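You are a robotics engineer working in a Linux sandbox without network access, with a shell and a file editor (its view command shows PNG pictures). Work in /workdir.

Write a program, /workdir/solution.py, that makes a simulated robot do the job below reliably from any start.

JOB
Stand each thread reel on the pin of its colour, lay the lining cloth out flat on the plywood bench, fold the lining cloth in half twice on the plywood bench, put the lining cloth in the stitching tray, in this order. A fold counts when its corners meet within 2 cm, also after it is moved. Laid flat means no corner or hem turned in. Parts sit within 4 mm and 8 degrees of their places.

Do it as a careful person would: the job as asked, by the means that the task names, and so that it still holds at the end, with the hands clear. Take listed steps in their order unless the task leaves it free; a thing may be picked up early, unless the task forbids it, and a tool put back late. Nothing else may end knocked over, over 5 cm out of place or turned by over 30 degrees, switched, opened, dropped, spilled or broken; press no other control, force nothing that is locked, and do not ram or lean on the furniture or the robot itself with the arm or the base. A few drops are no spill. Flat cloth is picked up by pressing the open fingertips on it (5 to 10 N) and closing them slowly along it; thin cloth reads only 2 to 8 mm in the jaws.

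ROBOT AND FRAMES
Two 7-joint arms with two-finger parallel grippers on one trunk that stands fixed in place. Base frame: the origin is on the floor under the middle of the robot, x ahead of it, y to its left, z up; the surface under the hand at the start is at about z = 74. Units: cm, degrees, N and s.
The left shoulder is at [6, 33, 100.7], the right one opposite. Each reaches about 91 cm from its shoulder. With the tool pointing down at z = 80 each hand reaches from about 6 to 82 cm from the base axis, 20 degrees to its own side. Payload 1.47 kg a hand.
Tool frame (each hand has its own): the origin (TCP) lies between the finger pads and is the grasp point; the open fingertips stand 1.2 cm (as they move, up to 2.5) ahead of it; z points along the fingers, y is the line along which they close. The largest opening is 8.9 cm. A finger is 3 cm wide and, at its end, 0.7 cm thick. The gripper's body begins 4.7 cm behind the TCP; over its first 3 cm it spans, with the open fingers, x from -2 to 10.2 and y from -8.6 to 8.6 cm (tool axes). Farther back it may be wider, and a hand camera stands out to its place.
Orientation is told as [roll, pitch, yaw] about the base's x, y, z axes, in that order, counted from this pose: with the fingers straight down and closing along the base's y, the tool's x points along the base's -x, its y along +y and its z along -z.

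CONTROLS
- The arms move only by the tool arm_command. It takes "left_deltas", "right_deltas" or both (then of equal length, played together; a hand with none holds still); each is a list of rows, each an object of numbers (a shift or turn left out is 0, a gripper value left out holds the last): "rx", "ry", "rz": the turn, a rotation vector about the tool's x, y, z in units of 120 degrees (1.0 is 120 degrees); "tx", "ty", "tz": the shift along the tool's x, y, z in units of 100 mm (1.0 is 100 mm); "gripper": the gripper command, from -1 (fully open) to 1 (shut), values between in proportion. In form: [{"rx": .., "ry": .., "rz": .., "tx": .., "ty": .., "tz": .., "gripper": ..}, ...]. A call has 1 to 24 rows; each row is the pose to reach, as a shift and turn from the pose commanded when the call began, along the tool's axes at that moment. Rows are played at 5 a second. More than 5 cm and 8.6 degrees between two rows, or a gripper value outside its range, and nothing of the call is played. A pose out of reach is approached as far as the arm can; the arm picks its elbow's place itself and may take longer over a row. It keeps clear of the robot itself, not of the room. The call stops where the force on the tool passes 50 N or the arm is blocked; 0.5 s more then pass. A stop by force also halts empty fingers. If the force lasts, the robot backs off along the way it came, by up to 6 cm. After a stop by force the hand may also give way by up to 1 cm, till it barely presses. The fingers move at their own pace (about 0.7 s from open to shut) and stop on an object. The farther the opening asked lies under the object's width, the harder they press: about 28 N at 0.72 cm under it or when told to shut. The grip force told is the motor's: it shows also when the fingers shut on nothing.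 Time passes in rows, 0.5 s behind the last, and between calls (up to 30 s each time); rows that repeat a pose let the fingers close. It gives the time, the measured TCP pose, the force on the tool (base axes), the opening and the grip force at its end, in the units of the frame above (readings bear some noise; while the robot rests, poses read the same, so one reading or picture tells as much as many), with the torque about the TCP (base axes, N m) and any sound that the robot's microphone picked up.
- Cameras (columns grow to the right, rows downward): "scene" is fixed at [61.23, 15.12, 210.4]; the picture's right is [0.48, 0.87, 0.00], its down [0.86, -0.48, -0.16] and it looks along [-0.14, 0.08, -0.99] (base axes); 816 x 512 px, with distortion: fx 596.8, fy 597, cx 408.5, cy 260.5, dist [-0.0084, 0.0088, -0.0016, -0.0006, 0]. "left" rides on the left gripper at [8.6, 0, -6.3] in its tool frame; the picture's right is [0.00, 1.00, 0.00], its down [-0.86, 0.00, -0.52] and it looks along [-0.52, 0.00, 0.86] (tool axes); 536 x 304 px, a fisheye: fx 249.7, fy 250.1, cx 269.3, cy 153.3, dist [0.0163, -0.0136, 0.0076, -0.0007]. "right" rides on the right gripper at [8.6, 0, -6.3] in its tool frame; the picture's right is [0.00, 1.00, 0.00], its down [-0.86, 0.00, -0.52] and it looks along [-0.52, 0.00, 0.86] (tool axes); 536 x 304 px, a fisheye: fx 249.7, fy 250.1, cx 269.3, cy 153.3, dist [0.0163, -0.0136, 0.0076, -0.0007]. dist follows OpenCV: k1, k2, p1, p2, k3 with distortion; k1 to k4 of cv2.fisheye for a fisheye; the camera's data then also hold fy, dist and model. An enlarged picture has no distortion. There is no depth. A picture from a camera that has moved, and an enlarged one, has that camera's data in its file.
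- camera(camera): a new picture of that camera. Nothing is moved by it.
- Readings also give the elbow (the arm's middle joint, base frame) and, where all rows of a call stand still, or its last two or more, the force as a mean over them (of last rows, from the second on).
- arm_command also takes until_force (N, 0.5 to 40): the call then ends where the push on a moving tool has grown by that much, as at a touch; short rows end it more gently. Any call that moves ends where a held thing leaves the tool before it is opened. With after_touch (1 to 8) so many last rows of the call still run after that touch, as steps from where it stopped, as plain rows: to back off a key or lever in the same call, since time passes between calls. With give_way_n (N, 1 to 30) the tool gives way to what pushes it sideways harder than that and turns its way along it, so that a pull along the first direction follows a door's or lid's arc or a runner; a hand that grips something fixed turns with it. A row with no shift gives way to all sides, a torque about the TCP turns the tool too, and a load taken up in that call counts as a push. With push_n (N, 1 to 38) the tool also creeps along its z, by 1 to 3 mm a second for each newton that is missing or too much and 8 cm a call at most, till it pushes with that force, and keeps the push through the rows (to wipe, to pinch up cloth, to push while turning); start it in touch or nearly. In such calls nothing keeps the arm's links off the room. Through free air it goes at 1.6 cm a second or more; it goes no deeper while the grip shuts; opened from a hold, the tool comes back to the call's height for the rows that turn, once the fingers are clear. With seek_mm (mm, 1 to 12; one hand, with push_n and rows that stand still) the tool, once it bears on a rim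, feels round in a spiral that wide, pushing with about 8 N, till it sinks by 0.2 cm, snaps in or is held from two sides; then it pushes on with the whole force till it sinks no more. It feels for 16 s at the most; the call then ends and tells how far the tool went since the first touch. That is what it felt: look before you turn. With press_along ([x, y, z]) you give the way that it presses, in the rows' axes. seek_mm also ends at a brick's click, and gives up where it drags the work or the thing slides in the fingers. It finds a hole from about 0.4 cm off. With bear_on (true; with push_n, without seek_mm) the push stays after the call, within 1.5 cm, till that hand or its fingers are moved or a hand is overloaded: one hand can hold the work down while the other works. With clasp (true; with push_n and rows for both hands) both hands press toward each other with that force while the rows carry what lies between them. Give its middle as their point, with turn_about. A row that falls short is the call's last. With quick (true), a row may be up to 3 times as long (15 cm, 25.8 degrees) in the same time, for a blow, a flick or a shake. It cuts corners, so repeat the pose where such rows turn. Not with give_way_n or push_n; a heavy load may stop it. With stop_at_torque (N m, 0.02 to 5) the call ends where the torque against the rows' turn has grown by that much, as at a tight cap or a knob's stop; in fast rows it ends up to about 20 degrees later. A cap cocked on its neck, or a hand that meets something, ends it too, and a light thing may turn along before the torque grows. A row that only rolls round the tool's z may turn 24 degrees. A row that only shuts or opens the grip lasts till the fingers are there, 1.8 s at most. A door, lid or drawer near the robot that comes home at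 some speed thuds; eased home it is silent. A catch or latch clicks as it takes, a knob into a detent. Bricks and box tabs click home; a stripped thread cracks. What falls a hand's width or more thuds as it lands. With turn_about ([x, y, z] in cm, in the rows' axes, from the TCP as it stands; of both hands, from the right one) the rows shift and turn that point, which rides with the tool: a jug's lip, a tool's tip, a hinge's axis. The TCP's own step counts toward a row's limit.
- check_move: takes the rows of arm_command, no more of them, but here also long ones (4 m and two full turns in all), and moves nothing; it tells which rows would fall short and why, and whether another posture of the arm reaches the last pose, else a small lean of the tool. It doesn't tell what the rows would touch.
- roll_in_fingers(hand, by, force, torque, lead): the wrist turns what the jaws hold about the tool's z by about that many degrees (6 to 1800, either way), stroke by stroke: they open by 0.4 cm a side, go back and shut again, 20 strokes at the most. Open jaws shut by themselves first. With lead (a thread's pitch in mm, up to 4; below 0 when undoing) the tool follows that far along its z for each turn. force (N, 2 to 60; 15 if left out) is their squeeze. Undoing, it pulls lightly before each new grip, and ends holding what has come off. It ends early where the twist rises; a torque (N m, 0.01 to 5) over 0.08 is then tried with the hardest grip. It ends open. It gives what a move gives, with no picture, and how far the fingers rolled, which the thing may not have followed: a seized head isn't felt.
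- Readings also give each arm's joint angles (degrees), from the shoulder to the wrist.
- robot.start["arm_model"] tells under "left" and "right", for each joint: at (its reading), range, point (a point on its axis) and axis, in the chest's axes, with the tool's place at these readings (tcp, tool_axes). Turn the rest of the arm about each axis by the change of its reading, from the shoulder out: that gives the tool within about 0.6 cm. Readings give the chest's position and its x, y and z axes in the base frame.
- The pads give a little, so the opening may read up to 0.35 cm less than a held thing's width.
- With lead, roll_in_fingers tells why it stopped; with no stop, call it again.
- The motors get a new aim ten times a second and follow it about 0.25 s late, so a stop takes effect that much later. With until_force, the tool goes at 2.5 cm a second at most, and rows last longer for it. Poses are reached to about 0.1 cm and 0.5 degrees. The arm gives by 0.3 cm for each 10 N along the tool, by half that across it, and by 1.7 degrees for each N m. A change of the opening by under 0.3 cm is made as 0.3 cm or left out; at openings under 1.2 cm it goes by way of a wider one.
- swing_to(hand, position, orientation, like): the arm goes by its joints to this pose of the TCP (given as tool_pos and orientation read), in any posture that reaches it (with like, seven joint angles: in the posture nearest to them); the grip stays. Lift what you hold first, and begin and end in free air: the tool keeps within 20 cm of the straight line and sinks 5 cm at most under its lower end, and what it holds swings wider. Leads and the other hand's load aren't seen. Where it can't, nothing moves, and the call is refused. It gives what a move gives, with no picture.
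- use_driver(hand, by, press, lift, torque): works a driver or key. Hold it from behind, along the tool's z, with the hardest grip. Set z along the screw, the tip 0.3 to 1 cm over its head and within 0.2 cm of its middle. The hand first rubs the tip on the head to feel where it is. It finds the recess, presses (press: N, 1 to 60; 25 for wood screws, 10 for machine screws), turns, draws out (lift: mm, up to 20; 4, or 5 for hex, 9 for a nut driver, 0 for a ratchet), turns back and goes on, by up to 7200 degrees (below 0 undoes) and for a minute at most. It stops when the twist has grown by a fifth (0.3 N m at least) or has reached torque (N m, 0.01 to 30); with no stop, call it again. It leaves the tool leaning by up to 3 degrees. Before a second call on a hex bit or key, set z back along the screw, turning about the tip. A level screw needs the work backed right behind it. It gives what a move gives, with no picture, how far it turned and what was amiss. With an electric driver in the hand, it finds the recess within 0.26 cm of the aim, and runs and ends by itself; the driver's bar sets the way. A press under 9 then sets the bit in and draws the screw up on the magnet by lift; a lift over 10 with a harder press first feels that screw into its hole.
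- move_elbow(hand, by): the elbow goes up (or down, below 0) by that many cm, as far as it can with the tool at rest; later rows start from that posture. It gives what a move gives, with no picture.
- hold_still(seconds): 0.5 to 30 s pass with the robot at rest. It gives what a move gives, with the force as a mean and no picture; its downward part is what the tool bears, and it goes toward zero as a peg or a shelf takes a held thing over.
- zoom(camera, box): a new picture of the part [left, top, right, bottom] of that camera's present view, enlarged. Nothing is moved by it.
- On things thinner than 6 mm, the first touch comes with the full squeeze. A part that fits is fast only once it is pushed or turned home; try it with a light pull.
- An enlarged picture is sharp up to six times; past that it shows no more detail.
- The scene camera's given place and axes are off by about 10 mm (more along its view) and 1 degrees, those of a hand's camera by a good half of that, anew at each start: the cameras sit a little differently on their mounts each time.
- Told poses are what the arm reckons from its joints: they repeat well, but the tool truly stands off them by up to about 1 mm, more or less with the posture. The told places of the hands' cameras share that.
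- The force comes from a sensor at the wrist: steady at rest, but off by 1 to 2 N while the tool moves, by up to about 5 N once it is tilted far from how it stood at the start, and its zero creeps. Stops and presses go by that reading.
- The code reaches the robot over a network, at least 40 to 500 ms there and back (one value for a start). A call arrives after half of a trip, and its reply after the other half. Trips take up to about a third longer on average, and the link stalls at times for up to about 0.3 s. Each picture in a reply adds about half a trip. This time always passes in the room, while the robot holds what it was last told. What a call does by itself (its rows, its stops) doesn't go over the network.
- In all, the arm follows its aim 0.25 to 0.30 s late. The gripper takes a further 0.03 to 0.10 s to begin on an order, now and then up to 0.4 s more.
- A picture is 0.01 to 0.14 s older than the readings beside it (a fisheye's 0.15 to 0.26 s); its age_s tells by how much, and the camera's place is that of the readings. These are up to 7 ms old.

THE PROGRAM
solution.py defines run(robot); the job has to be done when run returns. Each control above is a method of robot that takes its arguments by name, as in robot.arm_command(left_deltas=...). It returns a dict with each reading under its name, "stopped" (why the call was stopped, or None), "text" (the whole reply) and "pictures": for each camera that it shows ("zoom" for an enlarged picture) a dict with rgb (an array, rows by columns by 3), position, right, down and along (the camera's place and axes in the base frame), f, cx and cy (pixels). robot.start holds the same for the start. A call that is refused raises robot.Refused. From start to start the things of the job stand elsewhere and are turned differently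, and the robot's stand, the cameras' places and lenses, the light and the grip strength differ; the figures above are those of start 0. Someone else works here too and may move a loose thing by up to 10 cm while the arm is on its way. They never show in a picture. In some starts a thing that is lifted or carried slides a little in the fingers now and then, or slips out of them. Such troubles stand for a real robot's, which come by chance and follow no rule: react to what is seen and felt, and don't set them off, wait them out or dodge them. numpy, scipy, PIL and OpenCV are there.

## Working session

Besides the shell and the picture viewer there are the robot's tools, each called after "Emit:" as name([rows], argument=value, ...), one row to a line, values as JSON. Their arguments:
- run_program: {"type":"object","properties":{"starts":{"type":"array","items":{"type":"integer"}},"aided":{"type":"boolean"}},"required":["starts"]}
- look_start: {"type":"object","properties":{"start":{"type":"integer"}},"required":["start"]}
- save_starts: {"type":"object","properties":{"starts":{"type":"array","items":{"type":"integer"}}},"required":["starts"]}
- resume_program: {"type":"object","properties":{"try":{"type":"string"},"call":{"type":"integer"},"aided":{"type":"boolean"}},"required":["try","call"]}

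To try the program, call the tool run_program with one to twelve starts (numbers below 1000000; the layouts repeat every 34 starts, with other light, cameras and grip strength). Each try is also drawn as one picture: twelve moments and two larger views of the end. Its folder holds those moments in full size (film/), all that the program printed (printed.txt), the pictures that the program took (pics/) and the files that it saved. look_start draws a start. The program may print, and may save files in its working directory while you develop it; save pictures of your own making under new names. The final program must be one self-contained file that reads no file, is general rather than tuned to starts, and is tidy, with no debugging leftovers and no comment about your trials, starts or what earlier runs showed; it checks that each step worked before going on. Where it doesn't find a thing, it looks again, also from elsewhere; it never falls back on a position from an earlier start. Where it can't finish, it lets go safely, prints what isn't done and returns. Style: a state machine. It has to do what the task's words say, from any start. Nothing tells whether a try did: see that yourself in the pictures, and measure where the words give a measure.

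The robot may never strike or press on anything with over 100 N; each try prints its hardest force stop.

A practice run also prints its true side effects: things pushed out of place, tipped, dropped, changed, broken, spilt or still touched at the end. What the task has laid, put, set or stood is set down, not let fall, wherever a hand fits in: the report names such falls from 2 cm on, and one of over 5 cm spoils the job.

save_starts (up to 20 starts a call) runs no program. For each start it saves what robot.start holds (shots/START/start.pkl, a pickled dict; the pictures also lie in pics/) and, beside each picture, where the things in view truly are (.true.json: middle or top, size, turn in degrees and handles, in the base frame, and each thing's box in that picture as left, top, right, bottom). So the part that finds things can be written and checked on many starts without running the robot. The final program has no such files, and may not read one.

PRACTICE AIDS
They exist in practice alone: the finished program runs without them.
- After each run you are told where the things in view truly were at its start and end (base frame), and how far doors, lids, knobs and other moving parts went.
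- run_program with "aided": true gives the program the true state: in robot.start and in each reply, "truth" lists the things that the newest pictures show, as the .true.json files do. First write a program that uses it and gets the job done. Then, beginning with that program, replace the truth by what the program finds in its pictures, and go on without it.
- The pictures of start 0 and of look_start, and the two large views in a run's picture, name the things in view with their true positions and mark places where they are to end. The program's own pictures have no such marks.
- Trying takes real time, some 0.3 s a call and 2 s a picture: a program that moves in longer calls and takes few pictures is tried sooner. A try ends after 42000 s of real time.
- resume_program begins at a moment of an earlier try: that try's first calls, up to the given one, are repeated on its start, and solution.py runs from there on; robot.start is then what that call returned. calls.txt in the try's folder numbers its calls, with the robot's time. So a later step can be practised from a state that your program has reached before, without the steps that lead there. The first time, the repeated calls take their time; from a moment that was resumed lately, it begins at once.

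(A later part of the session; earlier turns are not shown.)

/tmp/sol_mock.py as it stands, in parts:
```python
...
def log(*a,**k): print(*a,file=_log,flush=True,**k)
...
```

View /workdir/tmp/a.png

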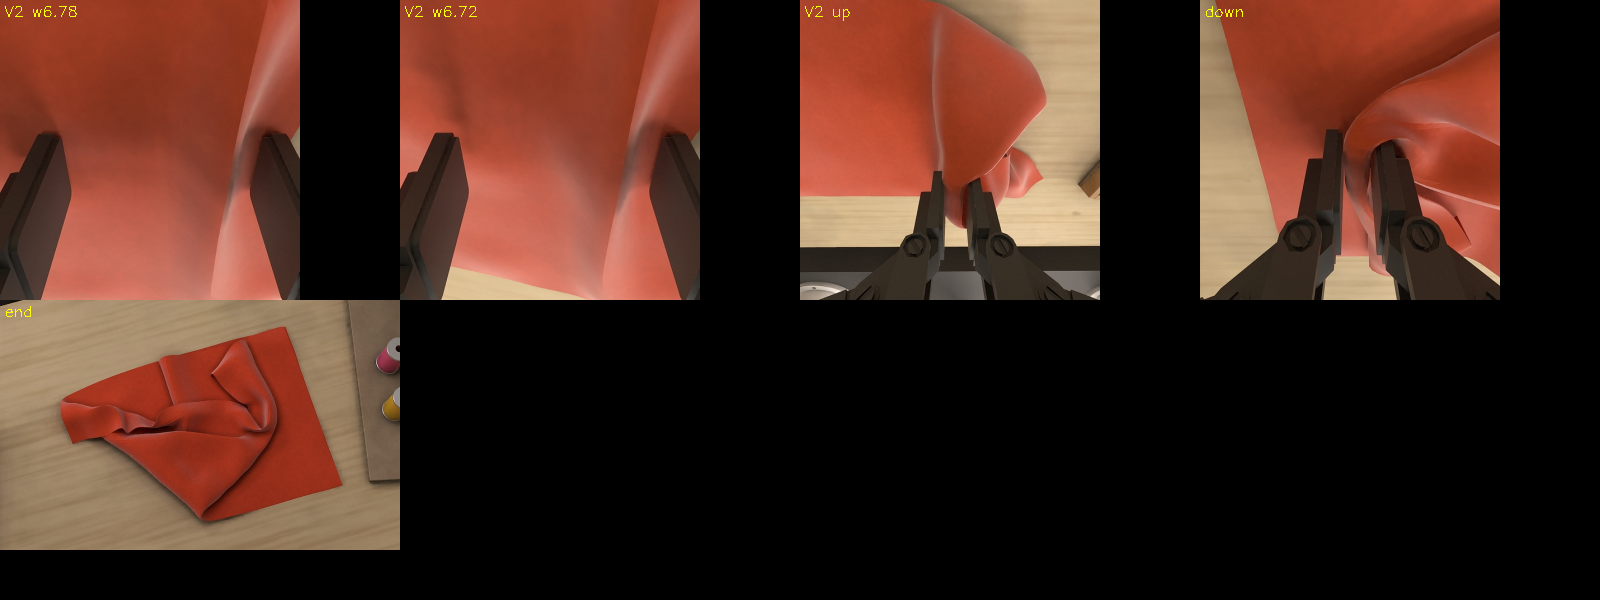

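```bash
cd /workdir; cat > dev/crimp.py <<'E'
import sys,re,glob,numpy as np
np.set_printoptions(precision=1,suppress=True,linewidth=200)
for run in sys.argv[1].split(','):
  for d in sorted(glob.glob(f'/workdir/runs/{run}_start*'),key=lambda d:int(d.split('start')[-1])):
    st=None; C=None; hist=[]; cur=[]
    for l in open(d+'/log.txt'):
        if l.startswith('STATE'):
            st=l.split()[1]
            if cur: hist.append('+'.join(cur)); cur=[]
        if l.startswith('  LOOK'):
            m=re.search(r'#(\d+) area (\d+) sides (.*) uneven (\S+) folds (\S+) stuck \d+ (.*)',l); t=eval(m[6]); sides=m[3]
            if t: C=np.array(t[1])
        if l.startswith('  PINCH') and C is not None:
            m=re.search(r'spot \[(.*?)\] in (\S+) .* w (\S+)',l); p=np.array(m[1].split(),float); D=np.linalg.norm(C[:,:2]-p,axis=1)
            if st=='lift_cloth': cur.append(str(D.argmin()) if D.min()<7 else '?')
            elif st=='fold_over': print(run,d.split('start')[-1],' '.join(hist[-6:]),'| F2 end',sorted(np.argsort(D)[:2]),'in',m[2],'w',m[3],sides,C[np.argsort(D)[:2]].tolist())
            elif st in('fold_hanging','fold_once'): cur=['F1']
E
python dev/crimp.py 032,033,035 | sed 's/np.int64//g' | cut -c1-220
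```

```text
032 44 2+3 0+3 0+1 0+1 F1 | F2 end [(0), (3)] in 91 w 0.67 [37.41 21.59 37.07 21.49] [[29.9, -7.3, 75.0], [29.8, -7.2, 74.1]]
032 50 2+3 0+3 0+1 F1 | F2 end [(0), (3)] in 89 w 0.65 [21.61 37.38 21.51 37.79] [[37.9, -6.3, 74.1], [34.7, -5.7, 75.1]]
032 54 2+3 1+0 0+2 1+2 F1 | F2 end [(0), (1)] in 80 w 0.45 [18.65 43.97 18.5  42.66] [[68.5, -13.9, 74.4], [68.3, -14.8, 74.4]]
033 44 2+3 1+0 2+3 1+0 2+3 F1 | F2 end [(1), (2)] in 91 w 0.25 [21.6  37.23 21.64 37.81] [[31.7, -8.7, 74.1], [31.8, -9.0, 74.2]]
033 54 3+2 0+1 3+2 0+1 1+2 F1 | F2 end [(0), (1)] in 82 w 0.38 [18.68 43.3  18.64 43.51] [[43.5, -9.1, 74.2], [43.3, -10.0, 74.1]]
033 65 1+0 2+3 1+0 2+3+2 1+0 F1 | F2 end [(1), (2)] in 102 w 0.23 [39.33 21.11 37.85 21.2 ] [[42.0, -17.1, 74.2], [39.8, -15.5, 74.1]]
035 37 1+0+0 2+3 2+3 2+3 2+3 F1 | F2 end [(1), (2)] in 99 w 0.23 [37.85 21.56 37.29 21.69] [[35.0, -7.2, 74.1], [35.0, -7.2, 74.2]]
035 42 2+3 1+2 1+2 1+2 1+2 F1 | F2 end [(1), (2)] in 91 w 0.19 [37.81 21.57 37.75 21.34] [[34.2, -7.8, 74.1], [34.2, -8.1, 74.1]]
035 42 0+2 0+3 3+2 0+1 3+2 F1 | F2 end [(0), (3)] in 92 w 0.41 [21.63 37.3  21.21 38.45] [[35.0, -6.9, 74.2], [34.8, -8.2, 74.1]]
035 46 2+3 2+3 2+3 2+3 2+3 F1 | F2 end [(1), (2)] in 90 w 0.29 [21.62 37.38 21.68 37.6 ] [[35.1, -9.3, 75.0], [34.8, -9.1, 74.1]]
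035 54 1+0 2+3 2+3 2+3 2+3 F1 | F2 end [(1), (2)] in 90 w 0.19 [21.71 37.29 21.77 37.81] [[37.2, -8.8, 74.1], [37.1, -8.7, 74.1]]
035 60 2+3 2+3 2+3 2+3 2+3 F1 | F2 end [(1), (2)] in 91 w 0.23 [37.82 21.67 37.47 21.66] [[32.4, -2.1, 74.1], [32.2, -2.5, 74.1]]
035 65 1+0 3+0+3 3+0 3+0+0 3+0 F1 | F2 end [(2), (3)] in 92 w 0.56 [43.57 18.62 42.91 18.52] [[41.5, -17.3, 74.3], [41.4, -17.6, 74.1]]
035 77 2+1 3+0 3+0 3+0 3+0 F1 | F2 end [(2), (3)] in 90 w 0.65 [43.45 18.62 42.99 18.5 ] [[37.0, -16.2, 74.1], [36.4, -16.7, 74.1]]
035 93 2+3 3+0 3+0 3+0 3+0 F1 | F2 end [(2), (3)] in 91 w 0.65 [43.93 18.73 43.17 18.54] [[44.1, -17.9, 74.1], [44.0, -17.8, 74.1]]
```

```bash
cd /workdir && ls && ls src exp dev old && wc -l src/*.py
```

```text
__pycache__
build.sh
dev
exp
joints.jsonl
log.txt
old
pics
runs
shots
solution.py
src
start0
tmp
dev:
acc.py
c1.py
c2.py
c3.py
common.py
crimp.py
cs.py
d2.py
diag.py
dry.py
dry10.py
dry11.py
dry3.py
dry4.py
dry5.py
dry6.py
dry7.py
dry8.py
dry9.py
e15.py
e2.py
ed.py
edge.py
ev.py
f1.py
f2log.py
folds.py
fr.py
hc.py
hem.py
hg.py
hp.py
ikfit.py
ins.py
last.sh
lay.py
lays.py
lays2.py
lib.py
lifts.py
lk.py
looks.py
ly.py
mkres.py
mock.py
mockc.py
mockd.py
mockl.py
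mont.py
moved.py
mp.py
mz.py
ns.py
offs.py
outl.py
ov.py
par.sh
pics.py
pk.py
plan34.py
rack.py
recal.py
rl.py
room.py
rows.py
s1.py
s2.py
s3.py
seat.py
seq.py
sl.py
slide.py
sp.py
sq.py
st.py
t1.py
t9.py
tab.py
tips.py
tops_data.py
tops_stat.py
tops_test.py
tr.py
tri.py
trp.py
two.py
why.py
z.sh
zs.py

exp:
dbg.py
e1.py
e2.py
e3.py
olib.py
plib.py
q.py
quick.py
reelonly.py
res.py
w1.py
w2.py
w3.py
w4.py
wlib.py
x1.py
x10.py
x11.py
x12.py
x2.py
x3.py
x4.py
x5.py
x6.py
x7.py
x8.py
x9.py
y1.py
y2.py
y3.py
y4.py
y5.py
y6.py
y7.py
y8.py
y9.py
z1.py
z10.py
z11.py
z2.py
z3.py
z4.py
z5.py
z6.py
z7.py
z8.py
z9.py
zlib.py

old:
exp1
src1
src_008
src_010
src_014
src_015
src_016
src_032
src_033
src_036
src_054
src_055

src:
a_head.py
b_arm.py
c_body.py
d_view.py
e_find.py
e_outline.py
f_world.py
g_reels.py
h_cloth.py
z_main.py
    73 src/a_head.py
   224 src/b_arm.py
   283 src/c_body.py
   143 src/d_view.py
   232 src/e_find.py
   118 src/e_outline.py
   250 src/f_world.py
   384 src/g_reels.py
   548 src/h_cloth.py
    59 src/z_main.py
  2314 total
```

```bash
cd /workdir && cat src/h_cloth.py
```

```text
# ---------------------------------------------------------------- states: the cloth

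PINCH_OPENING, CORNER_INSET = 5.5, 2.0
ARM_GIVE = 0.04  # cm for each newton
TOUCH = 15.0  # N, ends a move that meets something unforeseen
CLOTH_AREA = CLOTH_SIDES[0] * CLOTH_SIDES[1]
HANDY_PLACE = (43.0, 0.0)  # where both hands work best side by side or one behind the other
P = dict(op=8.0, force=14.0, farforce=12.0, eased=2.8, inset=0.8, rise=0.8, lower=1.0, drags=(4.0, 5.0), stagger=0.5,
         draped=True, dridge=True, dop=7.0, dinset=1.0, ddepth=4.5, dforce=12.0, deased=2.5, edge=1.0, depth=4.0, height=2.5, slack=0.8, gates=(0.9, 1.3, 1.3, 2.0))


@dataclass(frozen=True)
class Pinch:
    """Both fingers pressed on the cloth, to meet at a spot. They move evenly, or one is the anchor
    on the spot while the other sweeps toward it. At the opening "eased" they leave the bench and
    shut on the ridge they have raised: pressed further, they would drag only the top one of several layers."""
    spot: np.ndarray
    sweep: np.ndarray
    opening: float
    force: float = 10.0
    anchored: bool = False
    eased: float = 0.5
    most_tilt: float = 42.0

    def pose(self, turn, opening, z):
        return turn.touching(at(self.spot - self.anchored * opening / 2 * self.sweep, z), opening)

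    @property
    def bite(self):
        """How far the cloth reaches up between the shut fingers."""
        return (self.opening - self.eased) / 2 + 0.25


def side_middles(corners):
    return (corners + np.roll(corners, -1, 0)) / 2


def rectangle(low, high):
    return np.array([low, (high[0], low[1]), high, (low[0], high[1])], float)


def filling(low, high):
    """Points all over a rectangle."""
    return np.stack(np.meshgrid(*np.linspace(low, high, 15).T), -1).reshape(-1, 2)


def trail(hang, first, last):
    """Runs and heights by which a hanging cloth is begun to be laid down: it is dragged when its
    hem first touches, so that this trails, and again at last."""
    touch = hang + first + last
    return [(touch + 1.5, hang + 1.5), (touch - 1.5, hang - 1.5), (touch - 1.5 - first, hang - 3.5)]


def drape(hang, edge):
    """The same for a cloth that is let down beyond the bench's edge and drawn up over it."""
    return [(edge + 2.5, hang + 2.0), (edge + 2.5, hang - 5.5), (edge - 0.45 * hang, 0.58 * hang)]


def distinct(frames, costs, count):
    """The numbers of the cheapest frames that differ from each other."""
    best = []
    for k in np.argsort(costs)[:600]:
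        if len(best) < count and all(length(frames[k].centre - frames[b].centre) + abs(frames[k].yaw - frames[b].yaw) / 4 > 3.2 for b in best):
            best.append(k)
    return best


def legs(routes, first, last=None):
    """The key poses of routes, as legs for all their hands."""
    return [{route.hand: route.keys[k] for route in routes} for k in range(len(routes[0].keys))[first:last]]


def cheapest(plans):
    return min(filter(None, plans), key=total_price, default=[])


class ClothStates:
    """The states that lay the cloth out, fold it and put it in the tray."""

    def begin_cloth(self):
        self.place.heap = []
        self.fallback = self.recover_cloth
        return self.look_at_cloth

    def look_at_cloth(self):
        """Tells from the cloth's outline how far the job has come, and so what is next."""
        self.cloth = self.place.cloth_outline()
        if self.overhangs():
            return self.draw_back
        in_tray = self.folds == 2 and self.place.in_tray(self.cloth.rim)
        seen = self.folds_seen(in_tray)
        if seen is None or seen > self.folds:
            return self.lift_cloth
        self.folds, self.cloth_steps, self.lifted_area = seen, seen + 1 + (in_tray and seen == 2), 0.0
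        return (self.fold_once, self.fold_again, self.drag_to_tray, None)[self.cloth_steps - 1]

    def overhangs(self):
        """Whether the cloth lies spread, with a hem at the bench's front edge."""
        at_edge = (self.cloth.rim[:, 0] < self.place.corner[0] + 1.5).sum() * self.cloth.STEP
        self.tries["draws"] = self.tries["draws"] + 1 if at_edge > 8.0 and self.cloth.area > 0.7 * CLOTH_AREA else 0
        return 0 < self.tries["draws"] < 3

    def folds_seen(self, in_tray):
        """How often the cloth is neatly folded, 0 if it lies flat; None if it is neither."""
        sides = self.cloth.sides
        for halved in itertools.product((0, 1), (0, 1)):
            folds = sum(halved)
            wanted = np.tile(np.divide(CLOTH_SIDES, np.exp2(halved)), 2)
            off = min(np.abs(np.roll(sides, k) - wanted).max() for k in (0, 1))
            if max(off, self.cloth.unevenness) < P["gates"][folds + (in_tray and folds == 2)]:
                return folds
        return None

    # Taking hold of it and letting go.

    def cloth_routes(self, options, **how):
        if not all(options.values()):
            return []
        if len(options) == 1:
            how["other"] = self.place.parking(OTHER[next(iter(options))]).postures
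        return self.body.routes_together(options, PINCH_OPENING, self.place.blocks(), **how)

    def pinch_options(self, hand, pinches, outboard, onward):
        """The ways to take one of some pinches and go on, best with the camera outboard; onward
        yields costs and further poses for a pinch and a turn of the tool."""
        grips = []
        tilts = [tilt for tilt in (0, 7, -7, 16, -16, 28, -28, 42, -42) if abs(tilt) <= pinches[0].most_tilt]
        for (rank, pinch), side, tilt in itertools.product(enumerate(pinches), (90, -90), tilts):
            heading = bearing(pinch.sweep) + side
            turn = self.body.arm[hand].unwound(Pose.tilted(at(pinch.spot, BENCH_Z), heading, tilt))
            grip = pinch.pose(turn, pinch.opening, BENCH_Z)
            grips.append((abs(tilt) + 40 * rank + 10 * (way(heading) @ outboard < 0), [grip.at_height(TRAVEL_Z), grip], (pinch, turn)))
        clear = [route.keys for route in self.body.routes(hand, grips, PINCH_OPENING, self.place.blocks()) if route.room > 0]
        grips = sorted((grip for grip in grips if any(grip[1] is keys for keys in clear)), key=lambda grip: grip[0])
        return [(cost + more, keys + poses, note) for cost, keys, note in grips[:9] for more, poses in onward(*note)]

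    def press(self, grips, openings):
        """Puts the fingers down on the cloth. grips: for each hand a pinch and the turn of the
        tool. Returns the poses last aimed at, and the height to which each hand has to go for its force."""
        body = self.body

        def poses(heights):
            return {hand: pinch.pose(turn, openings[hand], heights[hand]) for hand, (pinch, turn) in grips.items()}

        if any(body.pose(hand).tips[2] > BENCH_Z + 3.0 for hand in grips):
            body.move({**poses(dict.fromkeys(grips, BENCH_Z + 1.8)), "open": openings}, until_force=TOUCH)
        free, heights = {hand: body.force(hand)[2] for hand in grips}, dict.fromkeys(grips, BENCH_Z - 0.1)
        body.move(poses(heights), speed=4.0)
        for again in (True, False):
            aims, pushes = poses(heights), {hand: body.force(hand)[2] - free[hand] for hand in grips}
            heights = {hand: heights[hand] - ARM_GIVE * max(pinch.force - pushes[hand], -10.0) for hand, (pinch, _) in grips.items()}
            if not again or all(pushes[hand] > pinch.force / 2 for hand, (pinch, _) in grips.items()):
                return aims, heights
            body.check(body.play({hand: [(pose, None)] for hand, pose in poses(heights).items()}, aims))

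    def pinch(self, grips):
        """Presses the open fingers on the cloth, shuts them along the bench and eases off."""
        aims, heights = self.press(grips, {hand: pinch.opening for hand, (pinch, _) in grips.items()})
        count = round(1.5 + 1.6 * max(pinch.opening - pinch.eased for pinch, _ in grips.values()))
        tracks = {}
        for hand, (pinch, turn) in grips.items():
            steps = [(opening, heights[hand]) for opening in (pinch.opening, *np.linspace(pinch.opening, pinch.eased, count))]
            steps += [(max(pinch.eased - by, 0.0), BENCH_Z + (P["rise"] if pinch.eased > 1.0 else 0.2)) for by in (0.8, 2.0, 4.0, 4.0)]
            tracks[hand] = [(pinch.pose(turn, opening, z), opening) for opening, z in steps]
        self.holding = {**self.holding, **grips}
        self.body.check(self.body.play(tracks, aims))
        self.note_holds()

    def note_holds(self):
        self.holding = {hand: grip for hand, grip in self.holding.items() if self.body.opening(hand) > 0.05}

    def approach(self, routes):
        """Goes to the beginning of routes and on down toward the cloth."""
        for hand in set(HANDS) - {route.hand for route in routes}:
            self.place.park(hand)
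        for route in sorted(routes, key=lambda route: -route.keys[0].pos[0]):
            self.place.go(route)
        self.body.move({**{route.hand: route.keys[1].raised(7.0) for route in routes},
                        "open": {route.hand: route.note[0].opening for route in routes}})

    def take(self, routes):
        """Pinches the cloth at the beginning of routes. Returns whether all hands hold it."""
        self.approach(routes)
        self.pinch({route.hand: route.note for route in routes})
        return len(self.holding) == len(routes)

    def spread(self, grips):
        """Presses the shut fingers down and opens them along the bench, which draws flat what they held."""
        aims, heights = self.press(grips, dict.fromkeys(grips, 0.0))
        tracks = {}
        for hand, (pinch, turn) in grips.items():
            z = heights[hand]
            steps = [(opening, z) for opening in (0.0, *np.linspace(1.3, pinch.opening, 9))]
            steps += [(pinch.opening, height) for height in (z, z + 1.0, *np.linspace(z + 4.0, TRAVEL_Z - 2.0, 4))]
            tracks[hand] = [(pinch.pose(turn, opening, height), opening) for opening, height in steps]
        self.holding = {}
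        self.body.check(self.body.play(tracks, aims))

    def release(self, down, opened, opening):
        """Opens the fingers slowly on their way from one pose to another, and takes them up."""
        self.holding = {}
        self.body.check(self.body.play({hand: [(down[hand].blend(pose, t), opening * t) for t in (*np.linspace(0.3, 1.0, 5), 1.0, 1.0)]
                                        for hand, pose in opened.items()}))
        self.body.move({**{hand: pose.raised(5.0) for hand, pose in opened.items()}, "speed": 6.0},
                       {hand: pose.at_height(TRAVEL_Z) for hand, pose in opened.items()})

    def trailing(self, hand, goal, back, turn, runs, lean, opening):
        """The poses to lower a hanging cloth by runs and heights to a goal, so that it trails out behind, and to leave it."""
        *high, low, down = [at(goal + run * back, BENCH_Z + height) for run, height in runs]
        poses = [self.body.arm[hand].reaching(point, turn.heading, turn.lean) for point in high]
        turn = turn.leaning(lean * back)
        opened = turn.touching(down - at((opening / 2 - 0.75) * back, 0.0), opening)
        return poses + [turn.touching(low), turn.touching(down), opened, opened.at_height(TRAVEL_Z)]

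    def trail_down(self, routes, speed):
        """Follows routes that end by trailing, till the fingers are down."""
        *hung, touch, drag, low, down, _, _ = legs(routes, 2)
        self.body.move(*hung, {"wait": 1.0}, speed=1.4 * speed)
        self.body.move(touch, drag, low, speed=speed)
        self.body.move(down, until_force=TOUCH)

    # Laying it out.

    def places_to_lay(self, width, aheads=(3.0, 5.5, 8.0, 11.0, 14.0), yaws=range(-20, 21, 4)):
        """Frames for the cloth's near edge, some way ahead of the bench's, between tray and board; the best first."""
        place = self.place
        shape = filling((0.0, -width / 2), (CLOTH_SIDES[int(width < np.mean(CLOTH_SIDES))], width / 2))
        frames = [Frame(place.corner + [ahead, aside], yaw) for ahead in aheads for aside in np.arange(45.0, 95.0) for yaw in yaws]
        points = np.array([frame.place(shape) for frame in frames])
        free = place.bare(np.maximum(points, place.corner + [7.0 * (min(aheads) < 3.0), 0.0])).min(1)
        costs = (5 * np.maximum(3.0 - free, 0) - 0.3 * np.minimum(free, 7.0) + 0.3 * np.abs(points[..., 0].min(1) - 29.0)
                 + np.array([abs(frame.yaw) / 5 + abs(frame.centre[1]) / 10 for frame in frames]))
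        return [frames[k] for k in distinct(frames, costs, 12)]

    def lift_routes(self, tips, hang, backward):
        """Routes on which hands sweep up tips of the cloth and hold it up between them over a place.
        Unless it may be backward, the hem that they have swept up ends facing the robot."""
        points = {hand: tip.point for hand, tip in tips.items()}
        middle = self.cloth.rim.mean(0)
        chords = {hand: points.get(OTHER[hand], middle) - points[hand] for hand in tips}
        width = np.clip(length(chords["left"]) - 5.0, 17.0, 30.0) if len(tips) == 2 else 0.0
        options = {}
        for hand, tip in tips.items():
            toward = 1 if (tip.ways[0] - tip.ways[1]) @ chords[hand] > 0 else -1
            along = tip.ways[toward < 0]
            swing = wrap(-90 * SIDE[hand] - bearing(chords[hand])) + wrap(bearing(chords[hand]) - bearing(along))
            end = hang + [0.0, SIDE[hand] * width / 2]
            turned = width / 2 * unit(unit(-chords[hand]) + [0.0, SIDE[hand]])
            midway = (np.mean(list(points.values()), 0) + hang) / 2 + turned

            def onward(pinch, turn, arm=self.body.arm[hand], swing=swing * (width > 0), midway=midway, end=end):
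                for lean in (0.0, 25.0):
                    yield lean / 5, [turn.touching(at(pinch.spot, BENCH_Z + 9.0)),
                                     arm.reaching(at(midway, 102.0), turn.heading + swing / 2, lean * way(arm.outward(midway))),
                                     arm.reaching(at(end, 122.0), turn.heading + swing, lean * way(arm.outward(end)))]

            inward = toward * across(along)
            if width and way(bearing(inward) + swing)[0] < 0 and not backward:
                return []
            pinches = [Pinch(tip.point + (CORNER_INSET + skew / 40) * along + P["depth"] * inward, way(skew) @ [inward, along], P["depth"] + 1.5, anchored=True)
                       for skew in (0.0, 40.0)]
            options[hand] = self.pinch_options(hand, pinches, -np.add(*tip.ways), onward)
        return self.cloth_routes(options)

    def lift_choices(self):
        """Yields lists of ways to take the cloth, the best first: by two tips, or else by one. A cloth
        that is nearly flat is best taken by another hem than last time."""
        cloth, stuck = self.cloth, self.tries["stuck"] % 4
        spread = cloth.area > 0.8 * CLOTH_AREA
        wanted = [180.0] if self.laid_away else [0.0] if stuck == 2 else [90.0, -90.0, 180.0][:2 + (cloth.area < 0.9 * CLOTH_AREA and not stuck)]

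        def worth(pair):
< truncated lines 275-312 >
...RNER_INSET
        span = CLOTH_SIDES[int(hem < np.mean(CLOTH_SIDES))]
        back, hang = frame.axes[0] * (-1 if away else 1), span - 2.3 + 4.0 * (hem < 32.0)
        options = {}
        for hand in self.holding:
            arm, here = self.body.arm[hand], self.body.pose(hand)
            goal = frame.place([span - 3.0 if away else 3.0, SIDE[hand] * width / 2])
            options[hand] = []
            runs = trail(hang, *drags) if drags else drape(hang, (self.place.corner[0] - goal[0]) / back[0])
            runs += [(4.0, P["height"] + 1.5), (0.0, P["height"])]
            for lean, aside in itertools.product((0, 14, -14, 28, -28, 42, -42, 56), (0, 20, -20)):
                turn = Pose(here.pos, here.heading + frame.yaw, tuple(lean * way(arm.outward(goal)) + aside * frame.axes[1]))
                options[hand].append((abs(lean) + abs(aside), [here, here, *self.trailing(hand, goal, back, turn, runs, 0.0, 6.0)]))
        return options

    def lay_cloth(self):
        """Lowers the hanging cloth while drawing it along, so that the side that was up stays up. One
        of two hems hangs free over the bench's front edge, where it falls open. If no way is known,
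        the arms follow the plainest as well as they can."""
        body = self.body
        self.note_holds()
        if not self.holding:
            return self.recover_cloth
        for hand in set(HANDS) - set(self.holding):
            self.place.park(hand)
        held = length(body.pose("left").tips - body.pose("right").tips) - P["slack"] if len(self.holding) == 2 else 0.0
        hem = np.clip(held + 2 * CORNER_INSET, *CLOTH_SIDES)
        backward = sum(way(bearing(pinch.sweep) + body.pose(hand).heading - turn.heading)[0] for hand, (pinch, turn) in self.holding.items()) < 0
        frames = self.places_to_lay(hem)
        widths = sorted({min(held, side + 1.0 - 2 * CORNER_INSET) for side in CLOTH_SIDES}, reverse=True)
        ways = [(frame, widths[0], backward, None if backward else (6.0, 3.0)) for ahead in ((4.0, 6.0) if backward else (-2.0, -1.0, 0.0))
                if held > 29.0 for frame in self.places_to_lay(hem, [ahead], (-4, 0, 4))[:2]]
        ways += [(frame, width, away, drags) for width in widths for away in (backward, not backward) for frame in frames[:6]
                 for drags in ((6.0, 3.0), (4.0, 0.0))]
        routes = next(filter(None, (self.cloth_routes(self.lay_options(*how), onward=True) for how in ways)), None)
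        if not routes:
            plainest = self.lay_options(frames[0], widths[-1], False, (4.0, 0.0))
            routes = [Route(hand, options[0][1], None, 0.0, 0.0) for hand, options in plainest.items()]
        self.laid_away = routes[0].keys[-3].tips[0] > routes[0].keys[-4].tips[0]
        self.trail_down(routes, 16.0)
        self.holding = {}
        body.move({"open": {route.hand: 6.0 for route in routes}, "wait": 0.6})
        body.move(*legs(routes, -2))
        return self.look_at_cloth

    def draw_back(self):
        """Presses on the far corners and slides the cloth back onto the bench: a hem that has hung free trails out flat."""
        corners, sides = self.cloth.corners, self.cloth.sides
        k = int(np.argmax(side_middles(corners)[:, 0]))
        along = unit(corners[k - 3] - corners[k])
        outward = -across(along)
        span = CLOTH_SIDES[int(sides[k] < np.mean(CLOTH_SIDES))]
        slide = (self.place.corner[0] + 4.0 - (corners[[k, k - 3]] - span * outward)[:, 0].min()) * unit(outward + way(0.0))

        def onward(pinch, turn):
            end = pinch.pose(turn, 0.0, BENCH_Z).shifted(slide)
            yield 0.0, [end, end.at_height(TRAVEL_Z)]

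        options = {}
        for hand, corner, inward in zip(HANDS, corners[[k - 3, k]], (-along, along)):
            spot = corner + 4.5 * inward - 3.0 * outward
            options[hand] = self.pinch_options(hand, [Pinch(spot, sweep, 0.0, 7.0) for sweep in (along, outward)], outward, onward)
        routes = self.cloth_routes(options)
        if not routes:
            return self.lift_cloth
        self.approach(routes)
        aims, heights = self.press({route.hand: route.note for route in routes}, dict.fromkeys(HANDS, 0.0))
        shares = np.linspace(0.0, 1.0, round(2 + length(slide) / 1.2))
        self.body.check(self.body.play({hand: [(aim.shifted(at(share * slide, heights[hand] - BENCH_Z)), 0.0) for share in (*shares, 1.0)]
                                        for hand, aim in aims.items()}, aims))
        self.body.move(*legs(routes, -1))
        return self.look_at_cloth

    # Folding it.

    def middle_line(self, heading):
        """The ends of the cloth's middle line that runs some way, and half the size that it has when folded there."""
        middles, sides = side_middles(self.cloth.corners), self.cloth.sides
        k = int(np.argmin(middles @ heading))
        return middles[[k, k - 2]], np.array([length(middles[k] - middles[k - 2]) / 2, (sides[k] + sides[k - 2]) / 8])

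    def places_for_fold(self, half, landing, yaws, cost):
        """The best frames for the folded cloth. A frame's x runs along the fold and its y toward the
        hems, behind which there has to be some room for their landing."""
        place = self.place
        frames = [Frame(place.corner + [ahead, aside], yaw) for ahead in np.arange(12.0, 42.0, 2.0)
                  for aside in np.arange(45.0, 100.0, 2.0) for yaw in yaws]
        shape = filling(-half - [0.0, 3.0], half + [0.0, landing])
        free = place.bare(np.array([frame.place(shape) for frame in frames])).min(1)
        frames = list(itertools.compress(frames, free > -2.0))
        costs = 8 * np.maximum(2.5 - free[free > -2.0], 0) + [cost(frame) for frame in frames]
        return [frames[k] for k in distinct(frames, costs, 12)]

    def hang_routes(self, pinches, frame, half, draped):
        """Routes for both hands to take two pinches, hang the cloth up by them and lay it down in a frame."""
        middle, back, plans = np.mean([pinch.spot for pinch in pinches], 0), frame.axes[1], []
        hang, goal = 2 * half[1] - pinches[0].bite + 0.5 - P["lower"] * self.folds * (not draped), frame.centre - (half[1] - pinches[0].bite) * back
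        for pair in (pinches, pinches[::-1]):
            lie = bearing(pair[0].spot - pair[1].spot)
            swing = wrap(frame.yaw % 180 - lie) if draped else wrap(2 * (frame.yaw - lie)) / 2
            if abs(swing) > 130.0:
                continue
            options = {}
            for hand, pinch in zip(HANDS, pair):
                end = Frame(goal, swing).place(pinch.spot - middle)
                runs = drape(hang, (self.place.corner[0] - end[0]) / back[0]) if draped else trail(hang, *P["drags"])
                runs += [(P["drags"][1] + 3.0, 3.4), (0.0, 0.5)]
                midway = Frame((middle + goal + 12.0 * back) / 2, swing / 2).place(pinch.spot - middle)

                def onward(pinch, turn, hand=hand, end=end, runs=runs, midway=midway, swing=swing):
                    up = [self.body.arm[hand].reaching(at(point, BENCH_Z + hang + 2.0), tool.heading, tool.lean)
                          for point, tool in ((pinch.spot, turn), (midway, turn.turned(swing / 2, turn.pos)))[:1 + (abs(swing) > 45.0)]]
                    for lean in (20.0, 10.0):
                        yield 20.0 - lean, up + self.trailing(hand, end, back, turn.turned(swing, turn.pos), runs, lean, 3.5)

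                options[hand] = self.pinch_options(hand, [pinch], pinch.spot - middle, onward)
            plans.append(self.cloth_routes(options))
        return cheapest(plans)

    def fold(self, plans):
        """Follows the first plan that has routes: hung up by the ends of its middle line, the cloth falls into halves."""
        routes = next(filter(None, plans), None)
        self.tries["pinches"] += 1
        if not routes or self.tries["pinches"] > 3:
            self.tries["pinches"] = 0
            return self.lift_cloth
        if not self.take(routes) or max(map(self.body.opening, HANDS)) > 0.8:
            self.spread({route.hand: route.note for route in routes})
            return self.look_at_cloth
        self.folds, self.tries["pinches"] = self.folds + 1, 0
        self.crease = unit((routes[0].keys[-3].tips - routes[0].keys[-4].tips)[:2])
        self.trail_down(routes, 10.0)
        self.release(*legs(routes, -3, -1), 3.5)
        return self.look_at_cloth

    def fold_once(self):
        """The first fold runs across the bench; if possible the hems are drawn up over its front edge."""
        ends, half = self.middle_line(way(90.0))
        line = unit(ends[1] - ends[0])
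        pinches = [Pinch(end + side * CORNER_INSET * line + P["stagger"] / 2 * across(line), across(line), 5.0) for end, side in zip(ends, (1, -1))]

        def cost(frame):
            return length((frame.centre - HANDY_PLACE) * [1.0, 0.5]) + abs(wrap(2 * frame.yaw - 180.0)) / 6

        return self.fold(self.hang_routes(pinches, frame, half, draped)
                         for draped, landing, yaws in ((True, 1.0, range(74, 107, 8)), (False, 9.0, range(-90, 91, 180)))
                         for frame in self.places_for_fold(half, landing, yaws, cost))

    def fold_again(self):
        """The second fold is laid to face the tray. On the strip's open side the fingers press hard, to raise both layers."""
        ends, half = self.middle_line(self.crease)
        line = unit(ends[1] - ends[0])
        pinches = [Pinch(end + inset * line, across(line), P["op"], force, eased=P["eased"], most_tilt=tilt)
                   for end, inset, force, tilt in zip(ends, (P["inset"], -CORNER_INSET), (P["force"], P["farforce"]), (7, 42))]

        def cost(frame):
            turn, *_ = self.entries(frame.place([0.0, -half[1]]), -frame.axes[1])[0]
            return turn / 3 + abs(wrap(4 * (frame.yaw - bearing(line)))) / 12 + length(frame.centre - HANDY_PLACE) / 2

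        ways = [(True, 1.0, range(66, 99, 8)), (False, 9.0, bearing(line) + np.add.outer((0, 180), range(-30, 31, 10)).ravel())]
        frames = [(frame, draped) for draped, landing, yaws in ways[::1 if P["draped"] else -1] for frame in self.places_for_fold(half, landing, yaws, cost)]
        return self.fold(self.hang_routes(pinches, frame, half, draped) for foresight in (True, False) for frame, draped in frames
                         if not foresight or self.drag_routes(frame.place(rectangle(-half, half)), 0))

    # Putting it away.

    def entries(self, spot, forward):
        """For the tray's sides: how much a drag from a spot has to turn to come in there, the way out
        over that side, the point outside it to come by, and the side's number; the least turn first."""
        tray, found = self.place.tray, []
        for quarter in range(4):
            back = way(tray.yaw + 90 * quarter)
            gate = tray.place(TRAY_BAY) + (BAY_TO_OUTSIDE[quarter] + 5.5) * back
            chord = bearing(gate - spot)
            turn = abs(wrap(chord - bearing(forward))) + abs(wrap(bearing(-back) - chord))
            found.append((turn + 20.0 * (quarter == 1), back, gate, quarter))
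        return sorted(found, key=lambda entry: entry[0])

    def drag_routes(self, corners, k):
        """Routes for a hand to take the folded cloth at the middle of a side and drag it over the tray's rim."""
        inward, bay, DRAG_DEPTH = across(unit(corners[k - 3] - corners[k])), self.place.tray.place(TRAY_BAY), P["ddepth"]
        pinch = Pinch(side_middles(corners)[k] + DRAG_DEPTH * inward, inward, DRAG_DEPTH + 1.5, P["dforce"], True, P["deased"], 16.0)
        if P["dridge"]:
            DRAG_DEPTH = P["dinset"]
            pinch = Pinch(side_middles(corners)[k] + DRAG_DEPTH * inward, across(inward), P["dop"], P["dforce"], eased=P["deased"], most_tilt=16.0)
        span = length(side_middles(corners)[k - 2] - side_middles(corners)[k])
        for turning_needed, back, gate, quarter in self.entries(pinch.spot, -inward):
            half, over = TRAY_BAY_HALF[quarter % 2], (SEATED_TOP_Z if quarter == 1 else TRAY_RIM_Z) + 6.5
            goal = bay - (half - DRAG_DEPTH - min(3.0, 2 * half - span - 2.5)) * back
            third = length(gate - pinch.spot) / 3
            curve = BPoly(np.array([pinch.spot, pinch.spot - third * inward, gate + third * back, gate])[:, None], [0.0, 1.0])
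            path = [(curve(t), BENCH_Z + z, unit(curve(t, 1))) for t, z in zip(np.linspace(0.2, 1.0, 5), (4.0, 4.0, 4.0, 7.0, 10.0))]
            path += [(gate - 7.0 * back, over, -back), (bay + (half - 3.5) * back, over, -back), (goal + 3.0 * back, TRAY_FLOOR_Z + 5.0, -back),
                     (goal - 0.5 * back, TRAY_FLOOR_Z + 4.5, -back), (goal, TRAY_FLOOR_Z + 0.7, -back)]

            def onward(_, turn, path=path, goal=goal, back=back):
                poses = [turn.leaning(-15.0 * inward * pinch.anchored).touching(at(pinch.spot - 0.5 * inward, BENCH_Z + 2.5))]
                for point, z, forward in path:
                    leaning = turn.turned(wrap(bearing(forward) - bearing(-inward)), turn.pos).leaning((30.0 if pinch.anchored else 15.0) * forward)
                    poses.append(leaning.touching(at(point, z)))
                opened = poses[-1].touching(at(goal - 2.2 * back * pinch.anchored, TRAY_FLOOR_Z + 0.7), 5.0)
                yield 0.0, poses + [opened, opened.at_height(TRAVEL_Z)]

            routes = turning_needed < 130 and cheapest(
                self.cloth_routes({hand: self.pinch_options(hand, [pinch], way(0.0), onward)}) for hand in HANDS)
            if routes:
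                return routes
        return []

    def drag_to_tray(self):
        """Drags the folded cloth by its last fold, so that it hangs no more than the rim demands."""
        corners = self.cloth.corners
        routes = self.drag_routes(corners, int(np.argmax(side_middles(corners) @ self.crease)))
        if not routes:
            return self.lift_cloth
        if not self.take(routes):
            raise Setback("the lining cloth is not in the fingers")
        up, *along, down, opened, _ = legs(routes, 2)
        self.body.move({**up, "speed": 6.0}, *along, speed=9.0)
        self.body.move(down, until_force=TOUCH)
        self.release(down, opened, 5.0)
        return self.look_at_cloth

    def recover_cloth(self):
        """After a setback: a hanging cloth is laid down, a low one let go; then hands up and another look."""
        body = self.body
        self.note_holds()
        self.tries["hanging"] += 1
        if any(body.pose(hand).pos[2] > TRAVEL_Z for hand in self.holding) and self.tries["hanging"] % 3:
            return self.lay_cloth
        if self.holding:
            body.attempt({hand: body.pose(hand).at_height(BENCH_Z + 4.0) for hand in self.holding}, until_force=8)
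        body.move({"open": dict.fromkeys(HANDS, PINCH_OPENING), "wait": 0.6})
        self.holding = {}
        for hand in HANDS:
            body.withdraw(hand, TRAVEL_Z, self.place.blocks())
        return self.look_at_cloth
```

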